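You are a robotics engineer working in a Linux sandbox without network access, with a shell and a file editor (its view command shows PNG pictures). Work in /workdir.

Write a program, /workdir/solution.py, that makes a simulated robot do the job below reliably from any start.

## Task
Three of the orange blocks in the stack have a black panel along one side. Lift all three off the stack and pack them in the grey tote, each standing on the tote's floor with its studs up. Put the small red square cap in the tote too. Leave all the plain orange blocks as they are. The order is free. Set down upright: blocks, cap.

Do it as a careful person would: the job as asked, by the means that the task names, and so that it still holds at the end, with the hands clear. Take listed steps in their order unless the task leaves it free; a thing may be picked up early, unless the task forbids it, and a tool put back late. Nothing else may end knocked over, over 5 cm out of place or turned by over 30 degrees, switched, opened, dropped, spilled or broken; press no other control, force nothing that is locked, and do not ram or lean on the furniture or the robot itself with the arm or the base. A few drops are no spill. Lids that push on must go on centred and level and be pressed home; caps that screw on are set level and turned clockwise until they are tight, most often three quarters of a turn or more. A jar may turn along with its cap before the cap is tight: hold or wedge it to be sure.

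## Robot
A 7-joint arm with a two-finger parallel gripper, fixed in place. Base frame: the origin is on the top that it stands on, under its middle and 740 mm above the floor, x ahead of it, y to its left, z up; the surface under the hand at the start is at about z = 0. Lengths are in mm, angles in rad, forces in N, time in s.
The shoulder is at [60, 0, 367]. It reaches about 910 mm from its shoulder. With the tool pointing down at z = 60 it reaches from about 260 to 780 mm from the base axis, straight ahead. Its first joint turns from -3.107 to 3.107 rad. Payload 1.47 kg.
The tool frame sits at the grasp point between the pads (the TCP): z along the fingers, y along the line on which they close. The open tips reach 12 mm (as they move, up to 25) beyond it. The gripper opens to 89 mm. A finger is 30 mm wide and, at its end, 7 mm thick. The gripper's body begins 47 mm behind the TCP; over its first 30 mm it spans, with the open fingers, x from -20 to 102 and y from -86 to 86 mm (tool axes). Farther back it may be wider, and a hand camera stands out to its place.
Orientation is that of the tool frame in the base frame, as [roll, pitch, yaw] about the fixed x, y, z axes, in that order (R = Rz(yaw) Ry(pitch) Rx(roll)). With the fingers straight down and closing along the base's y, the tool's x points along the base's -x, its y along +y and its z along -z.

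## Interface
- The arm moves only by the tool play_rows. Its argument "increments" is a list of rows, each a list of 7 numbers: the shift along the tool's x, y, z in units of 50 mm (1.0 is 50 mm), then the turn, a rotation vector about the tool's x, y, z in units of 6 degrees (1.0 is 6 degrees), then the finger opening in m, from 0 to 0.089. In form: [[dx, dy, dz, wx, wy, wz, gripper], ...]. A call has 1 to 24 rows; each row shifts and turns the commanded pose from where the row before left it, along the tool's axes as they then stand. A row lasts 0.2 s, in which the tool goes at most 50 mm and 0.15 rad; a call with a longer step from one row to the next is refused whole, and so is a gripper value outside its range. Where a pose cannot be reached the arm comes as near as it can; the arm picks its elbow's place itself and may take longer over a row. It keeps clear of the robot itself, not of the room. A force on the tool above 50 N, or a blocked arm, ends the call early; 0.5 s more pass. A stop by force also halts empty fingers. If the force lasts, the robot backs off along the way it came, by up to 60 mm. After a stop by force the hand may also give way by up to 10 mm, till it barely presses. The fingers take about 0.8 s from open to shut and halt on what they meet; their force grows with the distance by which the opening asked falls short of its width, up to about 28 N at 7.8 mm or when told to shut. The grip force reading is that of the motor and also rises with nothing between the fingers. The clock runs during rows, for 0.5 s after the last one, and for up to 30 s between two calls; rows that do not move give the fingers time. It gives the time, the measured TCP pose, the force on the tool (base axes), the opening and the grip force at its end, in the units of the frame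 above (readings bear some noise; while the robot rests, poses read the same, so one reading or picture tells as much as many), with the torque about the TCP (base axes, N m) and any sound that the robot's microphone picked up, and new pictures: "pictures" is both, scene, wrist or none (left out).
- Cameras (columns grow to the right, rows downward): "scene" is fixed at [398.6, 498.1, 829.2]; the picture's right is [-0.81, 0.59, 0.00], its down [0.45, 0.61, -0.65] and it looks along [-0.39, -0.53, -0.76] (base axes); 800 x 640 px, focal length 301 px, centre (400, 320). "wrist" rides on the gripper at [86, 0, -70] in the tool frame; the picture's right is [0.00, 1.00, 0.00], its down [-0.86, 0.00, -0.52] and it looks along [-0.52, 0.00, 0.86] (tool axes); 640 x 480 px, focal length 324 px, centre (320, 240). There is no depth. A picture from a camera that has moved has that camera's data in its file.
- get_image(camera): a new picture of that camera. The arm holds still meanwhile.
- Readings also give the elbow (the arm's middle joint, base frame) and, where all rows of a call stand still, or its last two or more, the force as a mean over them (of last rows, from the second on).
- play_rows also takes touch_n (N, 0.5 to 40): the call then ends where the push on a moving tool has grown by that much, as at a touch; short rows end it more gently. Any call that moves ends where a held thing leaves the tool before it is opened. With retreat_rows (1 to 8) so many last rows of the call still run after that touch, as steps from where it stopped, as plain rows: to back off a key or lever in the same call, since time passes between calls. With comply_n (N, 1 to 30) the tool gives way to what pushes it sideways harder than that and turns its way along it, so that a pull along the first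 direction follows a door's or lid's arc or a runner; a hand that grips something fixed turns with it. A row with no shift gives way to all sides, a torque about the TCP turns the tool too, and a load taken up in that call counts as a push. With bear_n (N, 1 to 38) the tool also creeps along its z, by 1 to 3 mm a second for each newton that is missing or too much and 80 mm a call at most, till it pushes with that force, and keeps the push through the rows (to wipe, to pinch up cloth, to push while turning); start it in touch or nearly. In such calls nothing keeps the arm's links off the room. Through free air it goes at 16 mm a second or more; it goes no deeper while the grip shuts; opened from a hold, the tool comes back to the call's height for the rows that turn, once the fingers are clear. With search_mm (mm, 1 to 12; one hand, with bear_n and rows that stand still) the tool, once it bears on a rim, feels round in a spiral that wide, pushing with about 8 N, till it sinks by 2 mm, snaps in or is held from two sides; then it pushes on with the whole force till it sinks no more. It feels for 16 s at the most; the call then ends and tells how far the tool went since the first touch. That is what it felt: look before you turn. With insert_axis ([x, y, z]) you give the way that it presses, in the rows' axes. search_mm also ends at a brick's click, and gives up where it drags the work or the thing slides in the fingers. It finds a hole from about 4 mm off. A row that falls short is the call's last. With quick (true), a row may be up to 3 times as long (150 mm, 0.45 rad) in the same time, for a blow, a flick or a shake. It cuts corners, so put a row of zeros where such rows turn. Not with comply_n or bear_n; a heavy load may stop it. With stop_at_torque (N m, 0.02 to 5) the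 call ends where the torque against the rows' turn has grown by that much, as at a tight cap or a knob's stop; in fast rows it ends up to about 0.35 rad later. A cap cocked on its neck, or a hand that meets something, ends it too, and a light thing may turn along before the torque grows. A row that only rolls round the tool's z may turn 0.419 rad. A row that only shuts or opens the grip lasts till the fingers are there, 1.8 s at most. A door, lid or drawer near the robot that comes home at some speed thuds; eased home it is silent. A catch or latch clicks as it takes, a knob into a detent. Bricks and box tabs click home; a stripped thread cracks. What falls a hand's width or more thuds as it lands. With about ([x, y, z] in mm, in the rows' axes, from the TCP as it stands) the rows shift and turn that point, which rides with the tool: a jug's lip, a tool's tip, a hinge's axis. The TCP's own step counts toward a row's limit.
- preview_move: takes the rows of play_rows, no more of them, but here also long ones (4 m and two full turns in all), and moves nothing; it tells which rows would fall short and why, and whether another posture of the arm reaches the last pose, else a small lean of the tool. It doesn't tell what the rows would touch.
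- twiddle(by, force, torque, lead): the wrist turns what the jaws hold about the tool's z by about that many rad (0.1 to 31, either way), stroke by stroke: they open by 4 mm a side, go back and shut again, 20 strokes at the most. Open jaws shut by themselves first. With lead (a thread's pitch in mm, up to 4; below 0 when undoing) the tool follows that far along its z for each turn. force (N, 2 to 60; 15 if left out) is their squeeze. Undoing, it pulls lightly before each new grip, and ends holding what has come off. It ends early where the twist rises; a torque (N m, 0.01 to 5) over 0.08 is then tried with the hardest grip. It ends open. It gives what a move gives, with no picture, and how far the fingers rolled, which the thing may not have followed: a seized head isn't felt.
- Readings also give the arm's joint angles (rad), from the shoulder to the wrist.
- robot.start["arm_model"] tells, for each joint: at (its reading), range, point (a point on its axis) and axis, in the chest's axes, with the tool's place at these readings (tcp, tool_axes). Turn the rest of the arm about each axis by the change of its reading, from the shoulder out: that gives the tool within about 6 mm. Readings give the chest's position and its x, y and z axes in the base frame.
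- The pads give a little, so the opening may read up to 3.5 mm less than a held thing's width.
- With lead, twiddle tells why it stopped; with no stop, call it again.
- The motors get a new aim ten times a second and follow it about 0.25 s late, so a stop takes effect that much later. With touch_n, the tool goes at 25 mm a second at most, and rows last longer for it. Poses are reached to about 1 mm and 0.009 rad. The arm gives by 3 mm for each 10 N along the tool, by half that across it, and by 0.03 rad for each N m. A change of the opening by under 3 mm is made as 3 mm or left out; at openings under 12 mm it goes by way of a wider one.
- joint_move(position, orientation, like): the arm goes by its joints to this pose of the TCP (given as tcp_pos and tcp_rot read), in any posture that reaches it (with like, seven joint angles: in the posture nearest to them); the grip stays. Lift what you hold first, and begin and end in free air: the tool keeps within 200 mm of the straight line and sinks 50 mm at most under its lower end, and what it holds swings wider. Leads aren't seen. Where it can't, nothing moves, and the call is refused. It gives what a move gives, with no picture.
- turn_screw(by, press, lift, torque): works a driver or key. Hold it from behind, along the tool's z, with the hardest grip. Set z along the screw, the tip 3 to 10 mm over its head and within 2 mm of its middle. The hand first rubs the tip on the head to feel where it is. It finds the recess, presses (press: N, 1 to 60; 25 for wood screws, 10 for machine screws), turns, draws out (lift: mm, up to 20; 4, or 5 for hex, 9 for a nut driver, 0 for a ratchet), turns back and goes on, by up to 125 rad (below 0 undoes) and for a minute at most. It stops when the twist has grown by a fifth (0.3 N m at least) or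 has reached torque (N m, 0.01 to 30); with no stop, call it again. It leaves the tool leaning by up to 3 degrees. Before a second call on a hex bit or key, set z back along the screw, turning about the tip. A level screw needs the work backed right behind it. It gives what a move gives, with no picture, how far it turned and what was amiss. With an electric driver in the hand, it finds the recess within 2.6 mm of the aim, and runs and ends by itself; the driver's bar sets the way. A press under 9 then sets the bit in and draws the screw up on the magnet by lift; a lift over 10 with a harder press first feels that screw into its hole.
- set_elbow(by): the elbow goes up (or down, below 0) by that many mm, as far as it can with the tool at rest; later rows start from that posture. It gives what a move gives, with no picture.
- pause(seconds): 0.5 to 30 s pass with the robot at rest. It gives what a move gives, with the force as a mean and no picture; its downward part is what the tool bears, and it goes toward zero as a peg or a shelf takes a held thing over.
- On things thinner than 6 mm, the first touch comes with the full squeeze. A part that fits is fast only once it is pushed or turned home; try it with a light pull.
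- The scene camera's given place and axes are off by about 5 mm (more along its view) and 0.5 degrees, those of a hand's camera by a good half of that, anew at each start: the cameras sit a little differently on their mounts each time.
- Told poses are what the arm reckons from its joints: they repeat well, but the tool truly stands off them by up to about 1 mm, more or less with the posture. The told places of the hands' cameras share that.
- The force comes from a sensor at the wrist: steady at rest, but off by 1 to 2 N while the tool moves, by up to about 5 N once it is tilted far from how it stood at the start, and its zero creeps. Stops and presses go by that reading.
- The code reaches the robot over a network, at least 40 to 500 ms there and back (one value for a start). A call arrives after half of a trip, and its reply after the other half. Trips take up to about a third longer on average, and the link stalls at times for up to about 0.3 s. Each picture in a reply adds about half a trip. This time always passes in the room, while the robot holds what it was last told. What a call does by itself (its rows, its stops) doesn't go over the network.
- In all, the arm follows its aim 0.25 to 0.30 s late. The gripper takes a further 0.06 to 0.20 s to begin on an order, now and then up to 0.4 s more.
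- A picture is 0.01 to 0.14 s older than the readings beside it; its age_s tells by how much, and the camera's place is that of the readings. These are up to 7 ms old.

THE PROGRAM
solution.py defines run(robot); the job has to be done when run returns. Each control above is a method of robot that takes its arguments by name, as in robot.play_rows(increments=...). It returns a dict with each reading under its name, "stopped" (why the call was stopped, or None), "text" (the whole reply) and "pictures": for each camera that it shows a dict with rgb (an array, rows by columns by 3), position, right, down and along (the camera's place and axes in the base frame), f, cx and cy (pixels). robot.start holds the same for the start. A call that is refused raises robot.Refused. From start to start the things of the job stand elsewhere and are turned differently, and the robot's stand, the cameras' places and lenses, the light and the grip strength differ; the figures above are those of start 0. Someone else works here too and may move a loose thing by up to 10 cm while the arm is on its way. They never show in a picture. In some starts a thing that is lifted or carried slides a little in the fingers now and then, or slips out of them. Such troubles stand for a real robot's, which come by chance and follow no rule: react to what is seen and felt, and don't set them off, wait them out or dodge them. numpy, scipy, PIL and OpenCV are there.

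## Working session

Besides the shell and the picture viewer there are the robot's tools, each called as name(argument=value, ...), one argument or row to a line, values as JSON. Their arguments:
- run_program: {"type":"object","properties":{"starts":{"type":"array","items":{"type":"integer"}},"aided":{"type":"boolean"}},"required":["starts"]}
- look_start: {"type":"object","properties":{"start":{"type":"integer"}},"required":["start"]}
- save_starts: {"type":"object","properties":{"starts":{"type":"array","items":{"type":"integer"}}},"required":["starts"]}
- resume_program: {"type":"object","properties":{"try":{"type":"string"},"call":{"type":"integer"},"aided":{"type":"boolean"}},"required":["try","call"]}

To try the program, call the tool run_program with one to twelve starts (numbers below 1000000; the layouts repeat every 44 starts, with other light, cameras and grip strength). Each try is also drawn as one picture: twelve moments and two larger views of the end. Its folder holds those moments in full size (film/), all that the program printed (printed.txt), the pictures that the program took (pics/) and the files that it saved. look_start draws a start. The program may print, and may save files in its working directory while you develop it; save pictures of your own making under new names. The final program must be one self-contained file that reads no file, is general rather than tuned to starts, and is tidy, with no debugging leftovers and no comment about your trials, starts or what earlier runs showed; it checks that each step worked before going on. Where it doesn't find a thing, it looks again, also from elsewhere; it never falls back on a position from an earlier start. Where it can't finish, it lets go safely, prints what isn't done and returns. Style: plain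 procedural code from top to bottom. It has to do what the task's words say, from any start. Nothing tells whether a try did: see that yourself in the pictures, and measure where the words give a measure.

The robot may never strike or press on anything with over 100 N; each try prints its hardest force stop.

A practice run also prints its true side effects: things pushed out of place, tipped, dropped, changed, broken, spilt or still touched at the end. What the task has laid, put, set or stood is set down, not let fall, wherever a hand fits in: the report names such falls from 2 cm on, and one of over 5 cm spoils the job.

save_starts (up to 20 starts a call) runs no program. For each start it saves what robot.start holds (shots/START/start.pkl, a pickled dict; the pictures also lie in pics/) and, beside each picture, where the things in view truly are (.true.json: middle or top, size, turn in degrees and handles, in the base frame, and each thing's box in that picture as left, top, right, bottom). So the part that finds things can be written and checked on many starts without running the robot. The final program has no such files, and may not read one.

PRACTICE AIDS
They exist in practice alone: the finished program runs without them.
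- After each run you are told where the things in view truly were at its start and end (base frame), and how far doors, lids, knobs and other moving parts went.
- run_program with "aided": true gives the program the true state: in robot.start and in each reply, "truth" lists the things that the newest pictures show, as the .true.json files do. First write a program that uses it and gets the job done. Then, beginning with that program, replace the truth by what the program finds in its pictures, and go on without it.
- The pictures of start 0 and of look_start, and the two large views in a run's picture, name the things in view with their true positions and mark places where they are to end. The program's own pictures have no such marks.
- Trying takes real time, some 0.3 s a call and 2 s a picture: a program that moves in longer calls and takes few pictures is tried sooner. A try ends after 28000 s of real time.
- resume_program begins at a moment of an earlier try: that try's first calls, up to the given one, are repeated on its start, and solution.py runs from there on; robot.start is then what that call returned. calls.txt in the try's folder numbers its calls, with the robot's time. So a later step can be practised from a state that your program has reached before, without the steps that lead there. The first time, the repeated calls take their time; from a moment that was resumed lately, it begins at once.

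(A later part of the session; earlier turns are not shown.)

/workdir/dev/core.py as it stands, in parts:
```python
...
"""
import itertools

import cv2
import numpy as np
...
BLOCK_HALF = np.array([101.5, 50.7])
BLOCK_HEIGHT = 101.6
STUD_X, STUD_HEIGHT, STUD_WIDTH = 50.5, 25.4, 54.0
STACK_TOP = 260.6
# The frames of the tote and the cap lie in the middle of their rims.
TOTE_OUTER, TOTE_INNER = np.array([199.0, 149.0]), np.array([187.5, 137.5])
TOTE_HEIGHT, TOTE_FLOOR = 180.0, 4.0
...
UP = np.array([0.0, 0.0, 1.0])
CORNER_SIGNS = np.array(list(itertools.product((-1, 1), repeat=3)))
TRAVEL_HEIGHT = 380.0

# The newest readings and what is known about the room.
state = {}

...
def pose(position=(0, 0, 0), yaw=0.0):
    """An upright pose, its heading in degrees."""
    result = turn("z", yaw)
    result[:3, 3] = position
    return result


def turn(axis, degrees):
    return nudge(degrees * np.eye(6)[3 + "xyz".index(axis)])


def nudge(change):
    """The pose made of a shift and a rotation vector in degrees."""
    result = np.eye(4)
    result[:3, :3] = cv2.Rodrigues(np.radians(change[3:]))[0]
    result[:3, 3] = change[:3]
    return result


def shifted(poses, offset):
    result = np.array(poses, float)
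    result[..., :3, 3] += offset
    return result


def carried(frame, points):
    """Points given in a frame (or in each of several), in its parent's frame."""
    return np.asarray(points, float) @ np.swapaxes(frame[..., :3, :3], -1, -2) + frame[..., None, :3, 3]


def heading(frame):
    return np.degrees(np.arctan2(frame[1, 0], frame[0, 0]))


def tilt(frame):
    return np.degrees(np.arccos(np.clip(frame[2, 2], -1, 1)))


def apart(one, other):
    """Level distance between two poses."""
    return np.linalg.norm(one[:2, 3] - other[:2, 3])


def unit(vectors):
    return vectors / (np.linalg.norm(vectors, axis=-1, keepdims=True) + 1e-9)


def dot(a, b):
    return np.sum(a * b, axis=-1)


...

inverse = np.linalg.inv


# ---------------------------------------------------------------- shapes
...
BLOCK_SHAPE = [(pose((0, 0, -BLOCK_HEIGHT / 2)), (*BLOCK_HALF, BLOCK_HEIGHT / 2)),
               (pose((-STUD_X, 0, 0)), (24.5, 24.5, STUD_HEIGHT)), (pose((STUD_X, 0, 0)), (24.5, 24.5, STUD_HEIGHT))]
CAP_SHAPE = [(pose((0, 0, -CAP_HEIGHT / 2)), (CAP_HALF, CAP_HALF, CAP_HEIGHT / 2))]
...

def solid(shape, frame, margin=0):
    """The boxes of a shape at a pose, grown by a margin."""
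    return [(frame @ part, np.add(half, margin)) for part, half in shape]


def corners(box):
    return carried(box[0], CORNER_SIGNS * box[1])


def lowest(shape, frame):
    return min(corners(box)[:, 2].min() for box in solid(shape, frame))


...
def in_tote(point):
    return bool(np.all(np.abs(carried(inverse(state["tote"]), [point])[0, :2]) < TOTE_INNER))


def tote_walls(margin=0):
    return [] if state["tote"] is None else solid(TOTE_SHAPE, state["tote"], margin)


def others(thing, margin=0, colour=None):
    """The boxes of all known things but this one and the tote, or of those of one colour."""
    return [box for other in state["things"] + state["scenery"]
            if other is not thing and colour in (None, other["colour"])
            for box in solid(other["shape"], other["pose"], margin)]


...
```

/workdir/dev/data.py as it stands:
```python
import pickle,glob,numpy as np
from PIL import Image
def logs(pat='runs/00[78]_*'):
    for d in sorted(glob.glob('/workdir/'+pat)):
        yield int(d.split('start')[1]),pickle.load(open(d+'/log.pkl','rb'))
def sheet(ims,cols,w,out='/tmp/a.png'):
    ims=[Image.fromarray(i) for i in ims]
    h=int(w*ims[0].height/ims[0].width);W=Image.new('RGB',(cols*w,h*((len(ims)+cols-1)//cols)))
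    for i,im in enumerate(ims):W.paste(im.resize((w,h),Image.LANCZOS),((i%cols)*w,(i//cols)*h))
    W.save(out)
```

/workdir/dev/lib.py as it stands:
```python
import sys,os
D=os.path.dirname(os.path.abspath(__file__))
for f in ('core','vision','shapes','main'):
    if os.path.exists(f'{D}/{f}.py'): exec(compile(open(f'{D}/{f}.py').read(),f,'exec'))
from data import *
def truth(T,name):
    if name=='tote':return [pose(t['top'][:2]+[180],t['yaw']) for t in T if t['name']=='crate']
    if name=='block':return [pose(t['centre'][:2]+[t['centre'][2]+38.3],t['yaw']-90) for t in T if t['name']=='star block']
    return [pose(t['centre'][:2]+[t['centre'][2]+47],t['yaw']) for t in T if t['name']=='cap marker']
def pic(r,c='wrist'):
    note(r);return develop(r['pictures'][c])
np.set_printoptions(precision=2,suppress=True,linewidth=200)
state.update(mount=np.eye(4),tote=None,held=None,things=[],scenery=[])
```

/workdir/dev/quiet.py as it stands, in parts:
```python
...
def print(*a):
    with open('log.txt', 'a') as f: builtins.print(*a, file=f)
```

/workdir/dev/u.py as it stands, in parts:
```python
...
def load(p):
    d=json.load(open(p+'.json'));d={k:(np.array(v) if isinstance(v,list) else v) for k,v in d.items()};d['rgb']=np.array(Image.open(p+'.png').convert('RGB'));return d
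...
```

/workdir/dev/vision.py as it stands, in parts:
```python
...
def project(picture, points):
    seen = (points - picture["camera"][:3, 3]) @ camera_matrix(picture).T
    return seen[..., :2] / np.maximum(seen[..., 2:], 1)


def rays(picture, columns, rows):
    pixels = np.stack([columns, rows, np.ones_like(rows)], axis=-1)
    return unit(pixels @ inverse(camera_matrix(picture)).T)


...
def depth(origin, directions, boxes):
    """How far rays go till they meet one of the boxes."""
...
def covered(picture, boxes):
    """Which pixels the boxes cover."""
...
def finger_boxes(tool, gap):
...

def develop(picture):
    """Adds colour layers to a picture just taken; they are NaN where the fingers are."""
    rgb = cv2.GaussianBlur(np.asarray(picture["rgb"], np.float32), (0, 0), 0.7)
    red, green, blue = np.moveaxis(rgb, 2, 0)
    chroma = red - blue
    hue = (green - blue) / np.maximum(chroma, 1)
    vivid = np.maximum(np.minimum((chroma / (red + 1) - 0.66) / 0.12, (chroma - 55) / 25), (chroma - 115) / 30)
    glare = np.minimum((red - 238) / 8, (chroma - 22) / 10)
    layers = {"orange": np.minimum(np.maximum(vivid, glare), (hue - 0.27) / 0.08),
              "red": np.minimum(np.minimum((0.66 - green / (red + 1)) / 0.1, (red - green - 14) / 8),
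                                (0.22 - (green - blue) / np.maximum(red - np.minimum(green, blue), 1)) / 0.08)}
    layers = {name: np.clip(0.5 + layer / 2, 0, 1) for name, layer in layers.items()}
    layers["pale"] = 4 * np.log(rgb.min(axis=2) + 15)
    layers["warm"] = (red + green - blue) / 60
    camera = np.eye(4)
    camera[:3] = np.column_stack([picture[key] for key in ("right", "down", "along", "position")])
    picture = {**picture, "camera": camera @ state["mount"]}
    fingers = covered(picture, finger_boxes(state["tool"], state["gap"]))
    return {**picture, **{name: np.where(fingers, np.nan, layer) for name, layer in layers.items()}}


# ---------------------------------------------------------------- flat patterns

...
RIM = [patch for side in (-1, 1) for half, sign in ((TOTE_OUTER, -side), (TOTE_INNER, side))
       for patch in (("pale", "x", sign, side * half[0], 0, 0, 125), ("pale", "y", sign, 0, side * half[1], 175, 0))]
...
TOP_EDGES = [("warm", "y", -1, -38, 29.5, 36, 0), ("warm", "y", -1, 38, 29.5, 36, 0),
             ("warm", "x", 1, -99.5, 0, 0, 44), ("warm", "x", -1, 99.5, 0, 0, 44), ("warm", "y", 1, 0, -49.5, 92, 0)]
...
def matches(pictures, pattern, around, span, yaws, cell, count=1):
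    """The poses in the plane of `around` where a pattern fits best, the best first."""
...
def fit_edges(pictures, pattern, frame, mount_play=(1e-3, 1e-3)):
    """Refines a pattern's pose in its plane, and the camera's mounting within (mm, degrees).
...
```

```bash
cd /workdir/dev; rm -rf ../runs/011_start{9,16,24,31,49}
cat > shapes.py <<'E'


# ---------------------------------------------------------------- solid things

def without(picture, layer, boxes):
    """The picture with what the boxes cover blanked in one layer."""
    return {**picture, layer: np.where(covered(picture, boxes), np.nan, picture[layer])}


def isolated(pictures, thing):
    """The pictures with the other known things of this thing's colour blanked."""
    return [without(picture, thing["colour"], others(thing, 5, thing["colour"])) for picture in pictures]


def sample(picture, layer, points):
    """A layer's values where a grid of points shows; NaN where they are out of sight."""
    values = cv2.remap(picture[layer], project(picture, points).astype(np.float32), None,
                       cv2.INTER_LINEAR, borderValue=np.nan)
    origin = picture["camera"][:3, 3]
    hidden = depth(origin, points.reshape(-1, 3) - origin, tote_walls()) < 1
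    return np.where(hidden.reshape(values.shape), np.nan, values)


def grid(around, span, height):
    steps = np.arange(-span, span + 1, GRID_CELL)
    return np.stack(np.broadcast_arrays(around[0] + steps, around[1] + steps[:, None], height), axis=-1)


def lumps(pictures, colour, around, span, heights):
    """The places that the pictures agree to be filled with a colour, the surest first."""
    points = np.array([grid(around, span, height) for height in heights])
    votes = np.array([sum(np.nan_to_num(3 * sample(picture, colour, level) - 2) for picture in pictures)
                      for level in points])
    votes = ndimage.gaussian_filter(np.maximum(votes, 0), (1, 2.5, 2.5))
    peaks = (votes == ndimage.maximum_filter(votes, (9, 15, 15))) & (votes > 0.4)
    return points[peaks][np.argsort(-votes[peaks])]


def outline(picture, colour, place):
    """Pixels on the outline of the patches of a colour round a place."""
    mask = cv2.morphologyEx((picture[colour] > 0.5).astype(np.uint8), cv2.MORPH_OPEN, np.ones((3, 3)))
    origin = picture["camera"][:3, 3]
    distance = np.linalg.norm(place - origin)
    scale, centre = picture["f"] / distance, project(picture, place).tolist()
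    contours = [contour[:, 0] for contour in cv2.findContours(mask, cv2.RETR_EXTERNAL, cv2.CHAIN_APPROX_NONE)[0]
                if cv2.contourArea(contour) > 250 * scale**2
                and cv2.pointPolygonTest(contour, centre, True) > -60 * scale]
    pixels = np.concatenate(contours + [np.zeros((0, 2), int)])[::int(4 * scale) + 1]
    blind = ndimage.binary_dilation(np.isnan(picture[colour]), iterations=3, border_value=1)
    pixels = pixels[~blind[pixels[:, 1], pixels[:, 0]]]
    return pixels[depth(origin, rays(picture, *pixels.T), tote_walls(4)) > distance - 30]


def outline_errors(pictures, outlines, shape, frame):
    """How far (mm) the outline pixels lie outside the silhouette of a shape at a pose."""
    points = np.array([corners(box) for box in solid(shape, frame, -1)])
    errors = []
    for picture, pixels in zip(pictures, outlines):
        nearest = np.inf
        for part in project(picture, points):
            hull = part[cv2.convexHull(part.astype(np.float32), returnPoints=False)[:, 0]]
            normals = unit((np.roll(hull, -1, axis=0) - hull)[:, ::-1] * [1, -1])
            nearest = np.minimum(nearest, (normals @ pixels.T - dot(hull, normals)[:, None]).max(axis=0))
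        errors.append(nearest * picture["camera"][:3, 2].dot(points[0].mean(axis=0) - picture["camera"][:3, 3])
                      / picture["f"])
    return np.concatenate(errors)


def settle(pictures, outlines, shape, frame, free, widths):
    """Fits a shape to outlines, moving it in the `free` ones of six ways. Gives misfit and pose.

    Pixels inside the silhouette count less, as they may border on a panel or a highlight.
    """
    def moved(change):
        centre = pose((frame @ shape[0][0])[:3, 3])
        return centre @ nudge(change @ np.eye(6)[free]) @ inverse(centre) @ frame

    def errors(change):
        error = outline_errors(pictures, outlines, shape, moved(change)) / width
        return np.where(error > 0, np.sqrt(np.log1p(error**2)), error / np.hypot(1, error))

    for width in widths:
        result = least_squares(errors, np.zeros(len(free)), x_scale=10, ftol=3e-3, max_nfev=12)
        frame = moved(result.x)
    return np.mean(result.fun**2), frame


def resting(shape, rest, place, yaw):
    """A shape's pose where it rests on the table or the tote's floor, tipped by `rest`."""
    frame = pose(place, yaw) @ rest @ inverse(shape[0][0])
    return shifted(frame, UP * (TOTE_FLOOR * in_tote(place) - lowest(shape, frame)))


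def fit_thing(pictures, thing, place):
    """Misfit and pose of a thing seen round a place, whichever way it stands, lies or leans."""
    shape = thing["shape"]
    outlines = [outline(picture, thing["colour"], place) for picture in pictures]
    if sum(map(len, outlines)) < 25:
        return np.inf, pose(place)
    starts = [resting(shape, rest, place, yaw) for rest, yaw in thing["rests"]]
    if place[2] > 110:
        starts += [pose(place, yaw) @ rest @ inverse(shape[0][0]) for rest, yaw in thing["rests"]]
    rough = sorted((settle(pictures, outlines, shape, start, LEVEL, [10]) for start in starts), key=first)[:6]
    level = min((settle(pictures, outlines, shape, frame, LEVEL, [5, 2.5]) for _, frame in rough), key=first)
    leaning = min((settle(pictures, outlines, shape, frame, ANY_WAY, [12, 5, 2.5]) for _, frame in rough), key=first)
    moved = np.abs(leaning[1][2] - level[1][2]) > [0.1, 0.1, 0.1, 8]
    return leaning if leaning[0] < 0.7 * level[0] and moved.any() and lowest(shape, leaning[1]) > -8 else level
E
python3 - <<'E'
s=open('core.py').read()
s=s.replace('''TRAVEL_HEIGHT = 380.0
''','''TRAVEL_HEIGHT = 380.0
GRID_CELL = 10.0
LEVEL, ANY_WAY = [0, 1, 5], [0, 1, 2, 3, 4, 5]
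''')
s=s.replace('''STACK_TOP = 260.6
''','''STACK_TOP, STACK_PITCH = 260.6, np.array([204.7, 103.2])
''')
s=s.replace('''inverse = np.linalg.inv
''','''inverse = np.linalg.inv
first = operator.itemgetter(0)
''').replace("import itertools\n","import itertools\nimport operator\n")
s=s.replace('''

def solid(''','''

# The ways a thing can come to rest: how it is tipped, and the headings that look different.
BLOCK = {"name": "block", "shape": BLOCK_SHAPE, "colour": "orange",
         "rests": [(turn(axis, tip), yaw) for axis, tip in (("x", 0), ("x", 90), ("y", 90), ("x", 180))
                   for yaw in range(0, 360 if tip == 90 else 180, 45)]}
CAP = {"name": "cap", "shape": CAP_SHAPE, "colour": "red",
       "rests": [(turn("x", tip), yaw) for tip in (0, 90) for yaw in range(0, 90 + tip, 30)]}


def solid(''',1).replace("180))]\n\n\n# The ways","180))]\n\n# The ways")
open('core.py','w').write(s)
E
cat > main.py <<'E'


# ---------------------------------------------------------------- finding things

def orange_share(pictures, frame, ys):
    """How orange a band of a block's top is in each of the pictures that show most of it."""
    points = carried(frame, [[(x, y, 0) for x in range(-70, 71, 10)] for y in ys])
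    bands = [sample(picture, "orange", points) for picture in pictures]
    return [np.nanmean(band) for band in bands if np.isfinite(band).mean() > 0.6]


def read_stack(pictures, block):
    """The poses of the stack's top blocks round a known one: the panelled, and the plain."""
    panelled, plain = [], []
    for step in itertools.product(range(-1, 2), range(-7, 8)):
        cell = block @ pose((*(STACK_PITCH * step), 0))
        if min(orange_share(pictures, cell, range(-20, 21, 10)), default=0) < 0.6:
            continue
        sides = [side for side in (cell, cell @ turn("z", 180))
                 if min(orange_share(pictures, side, (36, 40, 44))[:1], default=1) < 0.25]
        (panelled if sides else plain).append(sides[0] if sides else cell)
    return panelled, plain


def stack_scenery(panelled, plain):
    """What stays of the stack: its columns of blocks and the red base under them."""
    shape = [(pose((0, 0, -130)), (*BLOCK_HALF, 130)), (pose(), (STUD_X + 28, 28, STUD_HEIGHT))]
    tops = plain + [shifted(block, -UP * BLOCK_HEIGHT) for block in panelled]
    base = [(pose((*top[:2, 3], 28), heading(top)), (*(BLOCK_HALF + 36), 30)) for top in tops]
    return ([{"shape": shape, "colour": "orange", "pose": top} for top in tops]
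            + [{"shape": base, "colour": "red", "pose": pose()}])
E
cat > t6.py <<'E'
from lib import *
import json,time
for s,L in list(logs('runs/009*'))+list(logs('runs/011*')):
    T0=json.load(open(f'../shots/{s}/pics/000_scene.true.json'))['things'];tote=truth(T0,'tote')[0];B=truth(T0,'block');cap=truth(T0,'cap')[0]
    state.update(mount=np.eye(4),tote=tote,things=[],scenery=[])
    sw=[pic(r) for t,r,g in L if t=='sweep'];ca=[pic(r) for t,r,g in L if t in('calib','stack')]
    t0=time.time()
    M=matches(sw,PANEL_TOP,pose((350,0,STACK_TOP)),900,np.arange(0,360,4),5,2)
    b=M[0][1];sec=[x[0] for x in M if min(apart(x[1],q) for q in B)>80][0]
    b=matches(ca[:1],PANEL_TOP,b,30,np.arange(-6,7,1),2)[0][1]
    b,q,_=fit_edges(ca[:1],TOP_EDGES,b)
    pn,pl=read_stack(ca[:1]+sw,b)
    print(s,f'{M[0][0]:.2f} {sec:.2f} q{q:.2f}',[round(min(apart(p,x) for x in B)) for p in pn],len(pl),[tuple(int(v) for v in ((inverse(B[1])@p)[:2,3]/STACK_PITCH).round()) for p in pl if (inverse(B[1])@p)[1,3]>-50 or not -50<(inverse(B[1])@p)[0,3]<300],f'{time.time()-t0:.1f}s')
    state['scenery']=stack_scenery(pn,pl);state['things']=[{**BLOCK,'pose':p} for p in pn]
    for kind in (CAP,BLOCK):
        t0=time.time();P=isolated(sw,kind);o=''
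        for pl_ in lumps(P,kind['colour'],(350,0),900,[55])[:5]:
            c,f=fit_thing(P,kind,pl_);o+=f' | {(inverse(B[1])@f)[:2,3].round()} z{f[2,3]:.0f} t{tilt(f):.0f} c{c:.2f}'+(f' CAP{apart(f,cap):.0f}' if apart(f,cap)<40 else '')
        print('   ',kind['name'],o,f'{time.time()-t0:.1f}s')
E
python3 t6.py
```

```text
10 1.49 1.20 q1.00 [2, 2, 3] 8 [] 1.1s
    cap  | [-359.  -51.] z94 t0 c0.40 CAP2 0.2s
    block  | [247. 835.] z51 t90 c0.39 | [ -66. -224.] z51 t90 c0.82 | [-586.  -78.] z102 t0 c0.23 | [ 416. -745.] z55 t0 cinf | [ 164. -801.] z55 t0 cinf 2.6s
14 1.86 1.32 q0.71 [2, 2, 2] 3 [] 0.9s
    cap  | [-500.  278.] z94 t0 c0.39 CAP2 | [-695. 1266.] z43 t90 c6.35 | [-116. 1178.] z43 t90 c0.79 1.0s
    block  | [-586.  -79.] z102 t0 c0.28 | [250. 837.] z51 t90 c0.46 | [ 260. -135.] z81 t169 c0.69 2.7s
17 2.11 0.99 q0.71 [3, 3, 4] 3 [] 1.0s
    cap  | [-527.  260.] z43 t90 c0.45 0.2s
    block  | [-547. -107.] z51 t90 c0.58 | [249. 831.] z61 t90 c0.40 | [ -89. -633.] z55 t0 cinf | [-300.  -51.] z818 t57 c0.00 | [ 195. -327.] z55 t0 cinf 2.4s
18 1.96 1.19 q0.54 [3, 3, 4] 6 [] 0.9s
    cap  | [-468.  198.] z94 t0 c0.51 CAP6 0.3s
    block  | [-591.  -79.] z102 t0 c0.63 | [245. 832.] z51 t90 c0.61 1.8s
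27 2.40 1.36 q1.00 [6, 5, 4] 5 [] 1.0s
    cap  | [-265.    5.] z61 t101 c0.27 | [-1041.   991.] z43 t90 c8.24 0.5s
    block  | [243. 831.] z51 t90 c0.53 | [-581.  -75.] z102 t0 c0.24 | [-225. -259.] z822 t53 c0.00 | [ 238. -375.] z55 t0 cinf 2.7s
4 1.80 1.04 q0.54 [2, 2] 1 [] 1.1s
    cap  | [-414.  208.] z43 t90 c0.44 | [-466. 1017.] z808 t68 c0.00 | [-1023.   806.] z43 t90 c1.30 1.2s
    block  | [241. 837.] z70 t84 c0.78 | [-586.  -78.] z108 t3 c0.29 | [   3. -333.] z25 t180 c2.30 | [   6. -333.] z25 t180 c2.38 | [  -7. -169.] z51 t90 c3.03 4.9s
5 2.27 1.24 q1.00 [3, 4, 4] 3 [] 1.2s
    cap  | [-300.  305.] z43 t90 c0.73 | [-1035.  1031.] z94 t0 c8.44 0.5s
    block  | [249. 841.] z51 t90 c0.59 | [ 140. -220.] z55 t0 cinf | [-583.  -79.] z102 t0 c0.34 | [ -41. -209.] z55 t0 cinf | [ 252. -305.] z25 t180 c3.87 2.5s
7 1.73 1.16 q0.71 [1] 3 [] 1.0s
    cap  | [-542.  174.] z94 t0 c0.23 CAP3 | [-104.   25.] z43 t90 c3.62 0.6s
    block  | [-585.  -77.] z102 t0 c0.55 | [250. 833.] z63 t84 c0.31 | [-83.   1.] z51 t90 c1.98 | [-72.   5.] z51 t90 c2.04 | [-100.   -4.] z51 t90 c2.01 5.0s
0 1.99 1.34 q1.00 [2, 2, 2] 5 [] 0.9s
    cap  | [-246.  267.] z94 t0 c0.34 CAP3 0.2s
    block  | [249. 836.] z51 t90 c0.53 | [-776.  629.] z636 t152 c0.30 1.8s
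11 2.38 1.37 q1.00 [2, 4] 6 [] 1.0s
    cap  | [-419.  159.] z94 t0 c0.47 CAP6 0.2s
    block  | [245. 832.] z58 t83 c0.43 | [-587.  -78.] z102 t0 c0.54 | [ -42. -182.] z102 t90 c0.62 2.7s
20 2.38 1.39 q0.71 [2, 1, 2] 6 [] 1.2s
    cap  | [-325.   87.] z94 t0 c0.45 CAP2 0.3s
    block  | [-580.  -70.] z108 t7 c0.27 | [248. 832.] z51 t90 c0.80 1.7s
```

```bash
cd /workdir/dev; cat > t7.py <<'E'
from lib import *
ims=[]
def mk(p):return (np.nan_to_num(np.dstack([p['red'],p['orange'],0*p['red']]),nan=.3)*255).astype('u1')
for s,L in list(logs('runs/009*'))+list(logs('runs/011*')):
    if s in (4,7,27,11):
        sw=[pic(r) for t,r,g in L if t=='sweep'];ca=[pic(r) for t,r,g in L if t in('calib','stack')]
        p=max(sw,key=lambda p:np.nansum(p['orange']));ims+=[p['rgb'],mk(p),ca[0]['rgb'],mk(ca[0])]
sheet(ims,4,440)
E
python3 t7.py
```

```text
(no output)
```

View /tmp/a.png

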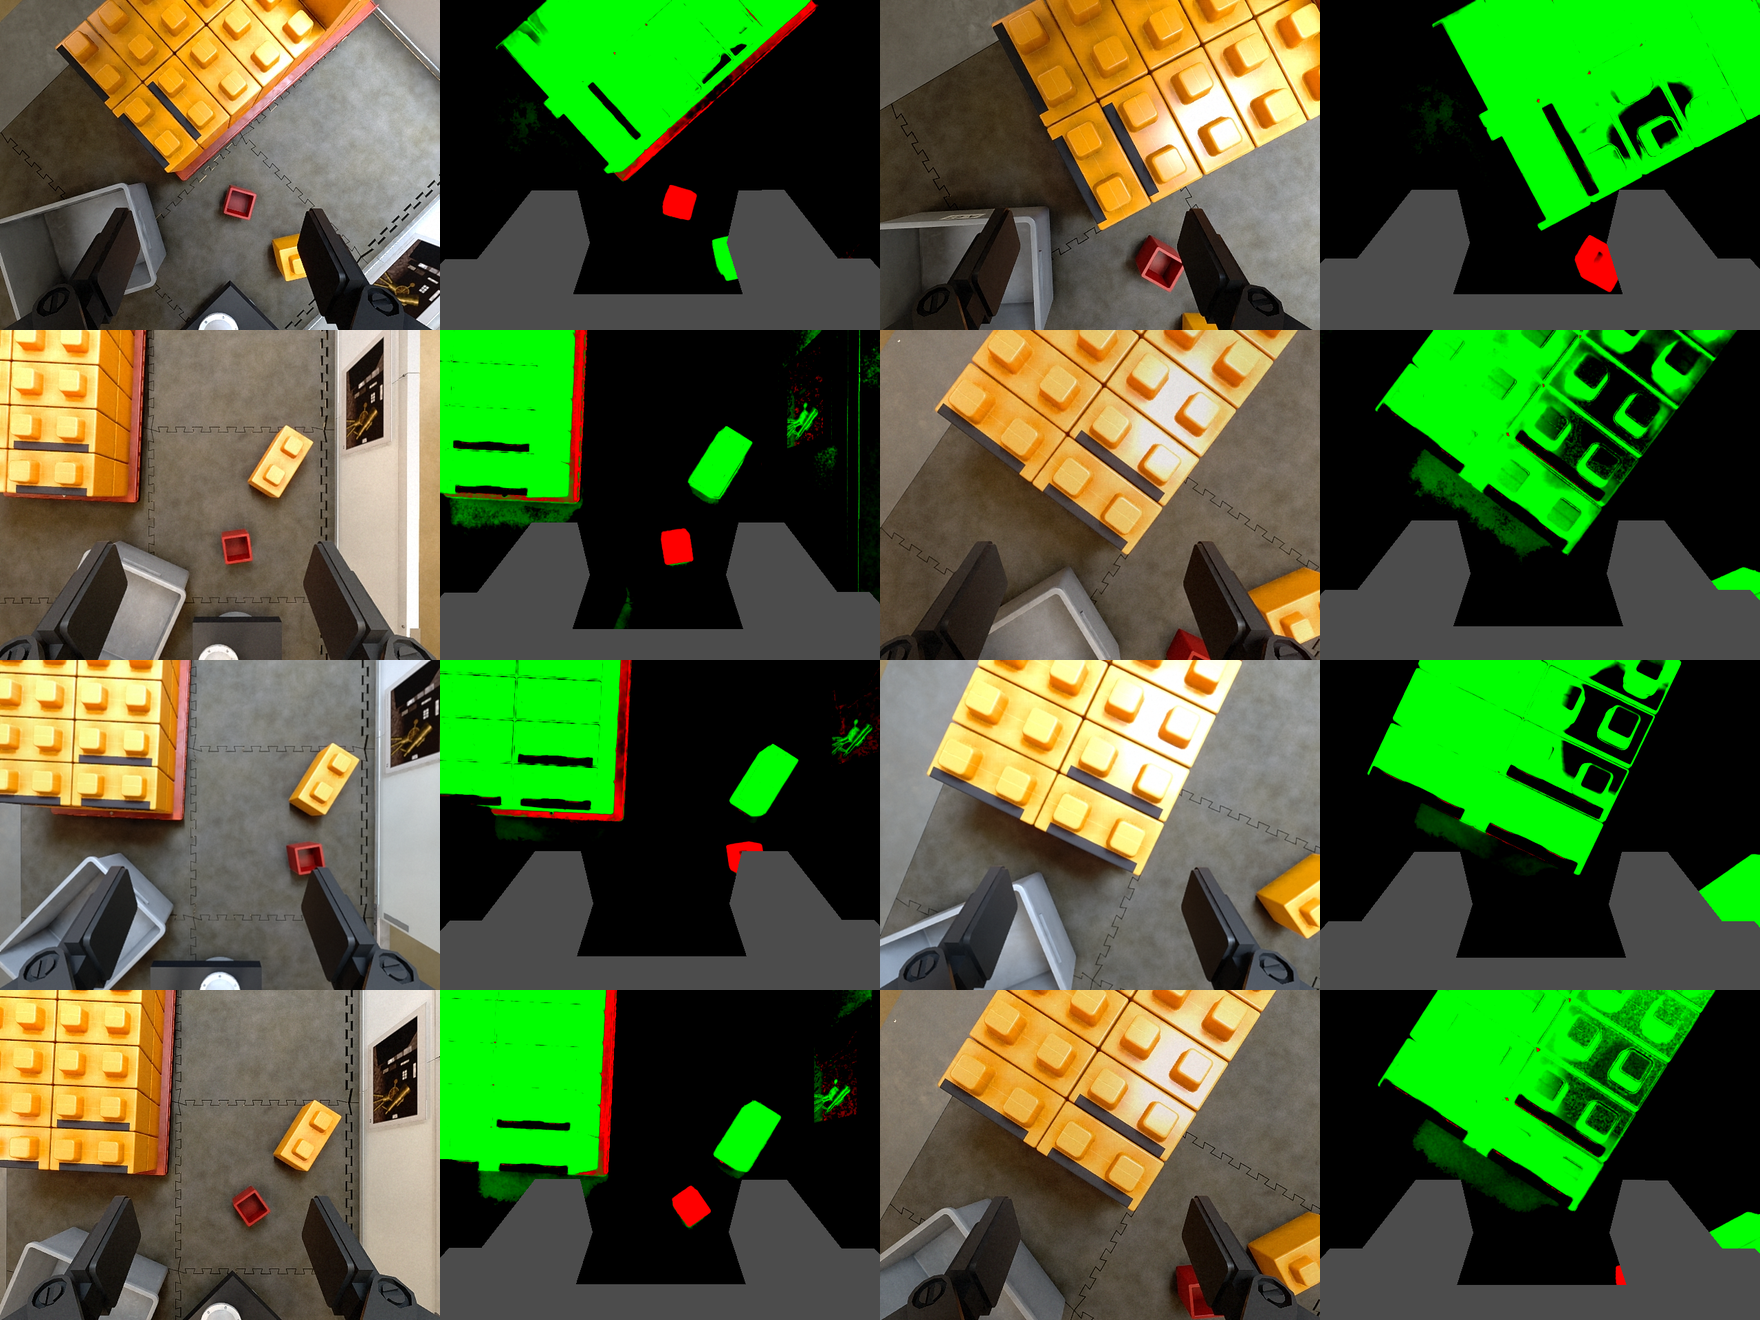

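```bash
cd /workdir/dev; python3 - <<'E'
s=open('vision.py').read()
a=s.index('def develop'); b=s.index('# ---------------------------------------------------------------- flat')
s=s[:a]+'''def with_glare(layer, bright):
    """A colour layer with those bright patches added that the colour mostly surrounds."""
    patches, count = ndimage.label(bright & (layer < 0.9))
    borders = np.where(patches == 0, ndimage.maximum_filter(patches, 5), 0).ravel()
    enclosed = np.bincount(borders, layer.ravel() - 0.5, count + 1) > 0
    return np.where(enclosed[patches] & (patches > 0), 1, layer)


def develop(picture):
    """Adds colour layers to a picture just taken; they are NaN where the fingers are."""
    rgb = cv2.GaussianBlur(np.asarray(picture["rgb"], np.float32), (0, 0), 0.7)
    red, green, blue = np.moveaxis(rgb, 2, 0)
    chroma = red - np.minimum(green, blue)
    hue = (green - blue) / np.maximum(chroma, 1)
    vivid = np.maximum(np.minimum((chroma / (red + 1) - 0.66) / 0.12, (chroma - 55) / 25), (chroma - 110) / 30)
    orange = np.minimum(vivid, (hue - 0.27) / 0.08)
    ruddy = np.minimum.reduce([(0.66 - green / (red + 1)) / 0.1, (red - green - 14) / 8, (0.22 - hue) / 0.08])
    layers = {"orange": with_glare(np.clip(0.5 + orange / 2, 0, 1), red + chroma / 2 > 232),
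              "red": with_glare(np.clip(0.5 + ruddy / 2, 0, 1), (red > 150) & (red - green > 35) & (hue < 0.25)),
              "pale": 4 * np.log(rgb.min(axis=2) + 15), "warm": (red + green - blue) / 60}
    camera = np.eye(4)
    camera[:3] = np.column_stack([picture[key] for key in ("right", "down", "along", "position")])
    picture = {**picture, "camera": camera @ state["mount"]}
    fingers = covered(picture, finger_boxes(state["tool"], state["gap"]))
    return {**picture, **{name: np.where(fingers, np.nan, layer) for name, layer in layers.items()}}


'''+s[b:]
open('vision.py','w').write(s)
E
python3 t7.py
cat > t8.py <<'E'
from lib import *
import json
for s,L in list(logs('runs/011*')):
    T0=json.load(open(f'../shots/{s}/pics/000_scene.true.json'))['things'];tote=truth(T0,'tote')[0];B=truth(T0,'block');cap=truth(T0,'cap')[0]
    state.update(mount=np.eye(4),tote=tote,things=[],scenery=[])
    V=[pic(r) for t,r,g in L if t=='tote']
    e,q,m=fit_edges(V,RIM,tote,(3,.3));print(s,(inverse(tote)@e)[:2,3],round(heading(inverse(tote)@e),1),round(q,2),m[:3,3],Rotation.from_matrix(m[:3,:3]).as_rotvec(degrees=True))
    for mm in (np.eye(4),m):
        state['mount']=mm;o=''
        for b,p in zip(B,[pic(r) for t,r,g in L if t=='block']):
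            e,q,_=fit_edges([p],TOP_EDGES,b);o+=f' {(inverse(b)@e)[:2,3]} {heading(inverse(b)@e):.1f} q{q:.2f}'
        c,f=fit_thing([pic(r) for t,r,g in L if t=='cap'],CAP,cap[:3,3]-[0,0,47]);print(o,'cap',round(c,2),(inverse(cap)@f)[:3,3],round(tilt(f)))
E
python3 t8.py
```

```text
0 [-0.8  -1.35] -0.5 1.0 [ 1.22 -1.28  0.93] [-0.18 -0.14 -0.01]
 [-0.79  1.55] 0.2 q1.00 [-0.9  1.6] 0.1 q0.86 [-0.34  1.58] 0.0 q1.00 cap 0.09 [-1.25 -1.39  0.  ] 0
 [-0.75  1.32] 0.1 q1.00 [-1.1   1.29] 0.1 q1.00 [-0.78  1.19] 0.0 q1.00 cap 0.08 [-1.1  -1.45  0.  ] 0
11 [ 0.75 -0.3 ] 6.1 0.99 [-0.68  0.38 -2.32] [ 0.16 -0.09 -5.92]
 [-1.35  2.54] 0.7 q1.00 [-1.36  1.66] 0.6 q1.00 [-2.35  1.84] 0.6 q1.00 cap 0.24 [-1.52 -3.43  0.  ] 0
 [-0.04  2.7 ] 6.7 q1.00 [0.01 1.64] 6.6 q1.00 [-0.84  1.77] 6.5 q1.00 cap 0.29 [-0.67 -1.94  0.  ] 0
20 [0.06 1.45] -0.1 1.0 [-0.42 -0.96  1.29] [-0.01  0.11 -0.02]
 [1.31 1.51] 0.5 q0.93 [0.86 0.51] 0.5 q0.68 [0.64 1.54] 0.4 q0.91 cap 0.32 [ 1.98 -0.59  0.  ] 0
 [1.22 1.04] 0.6 q1.00 [0.72 0.07] 0.5 q0.69 [0.59 1.14] 0.5 q1.00 cap 0.28 [1.24 0.05 0.  ] 0
```

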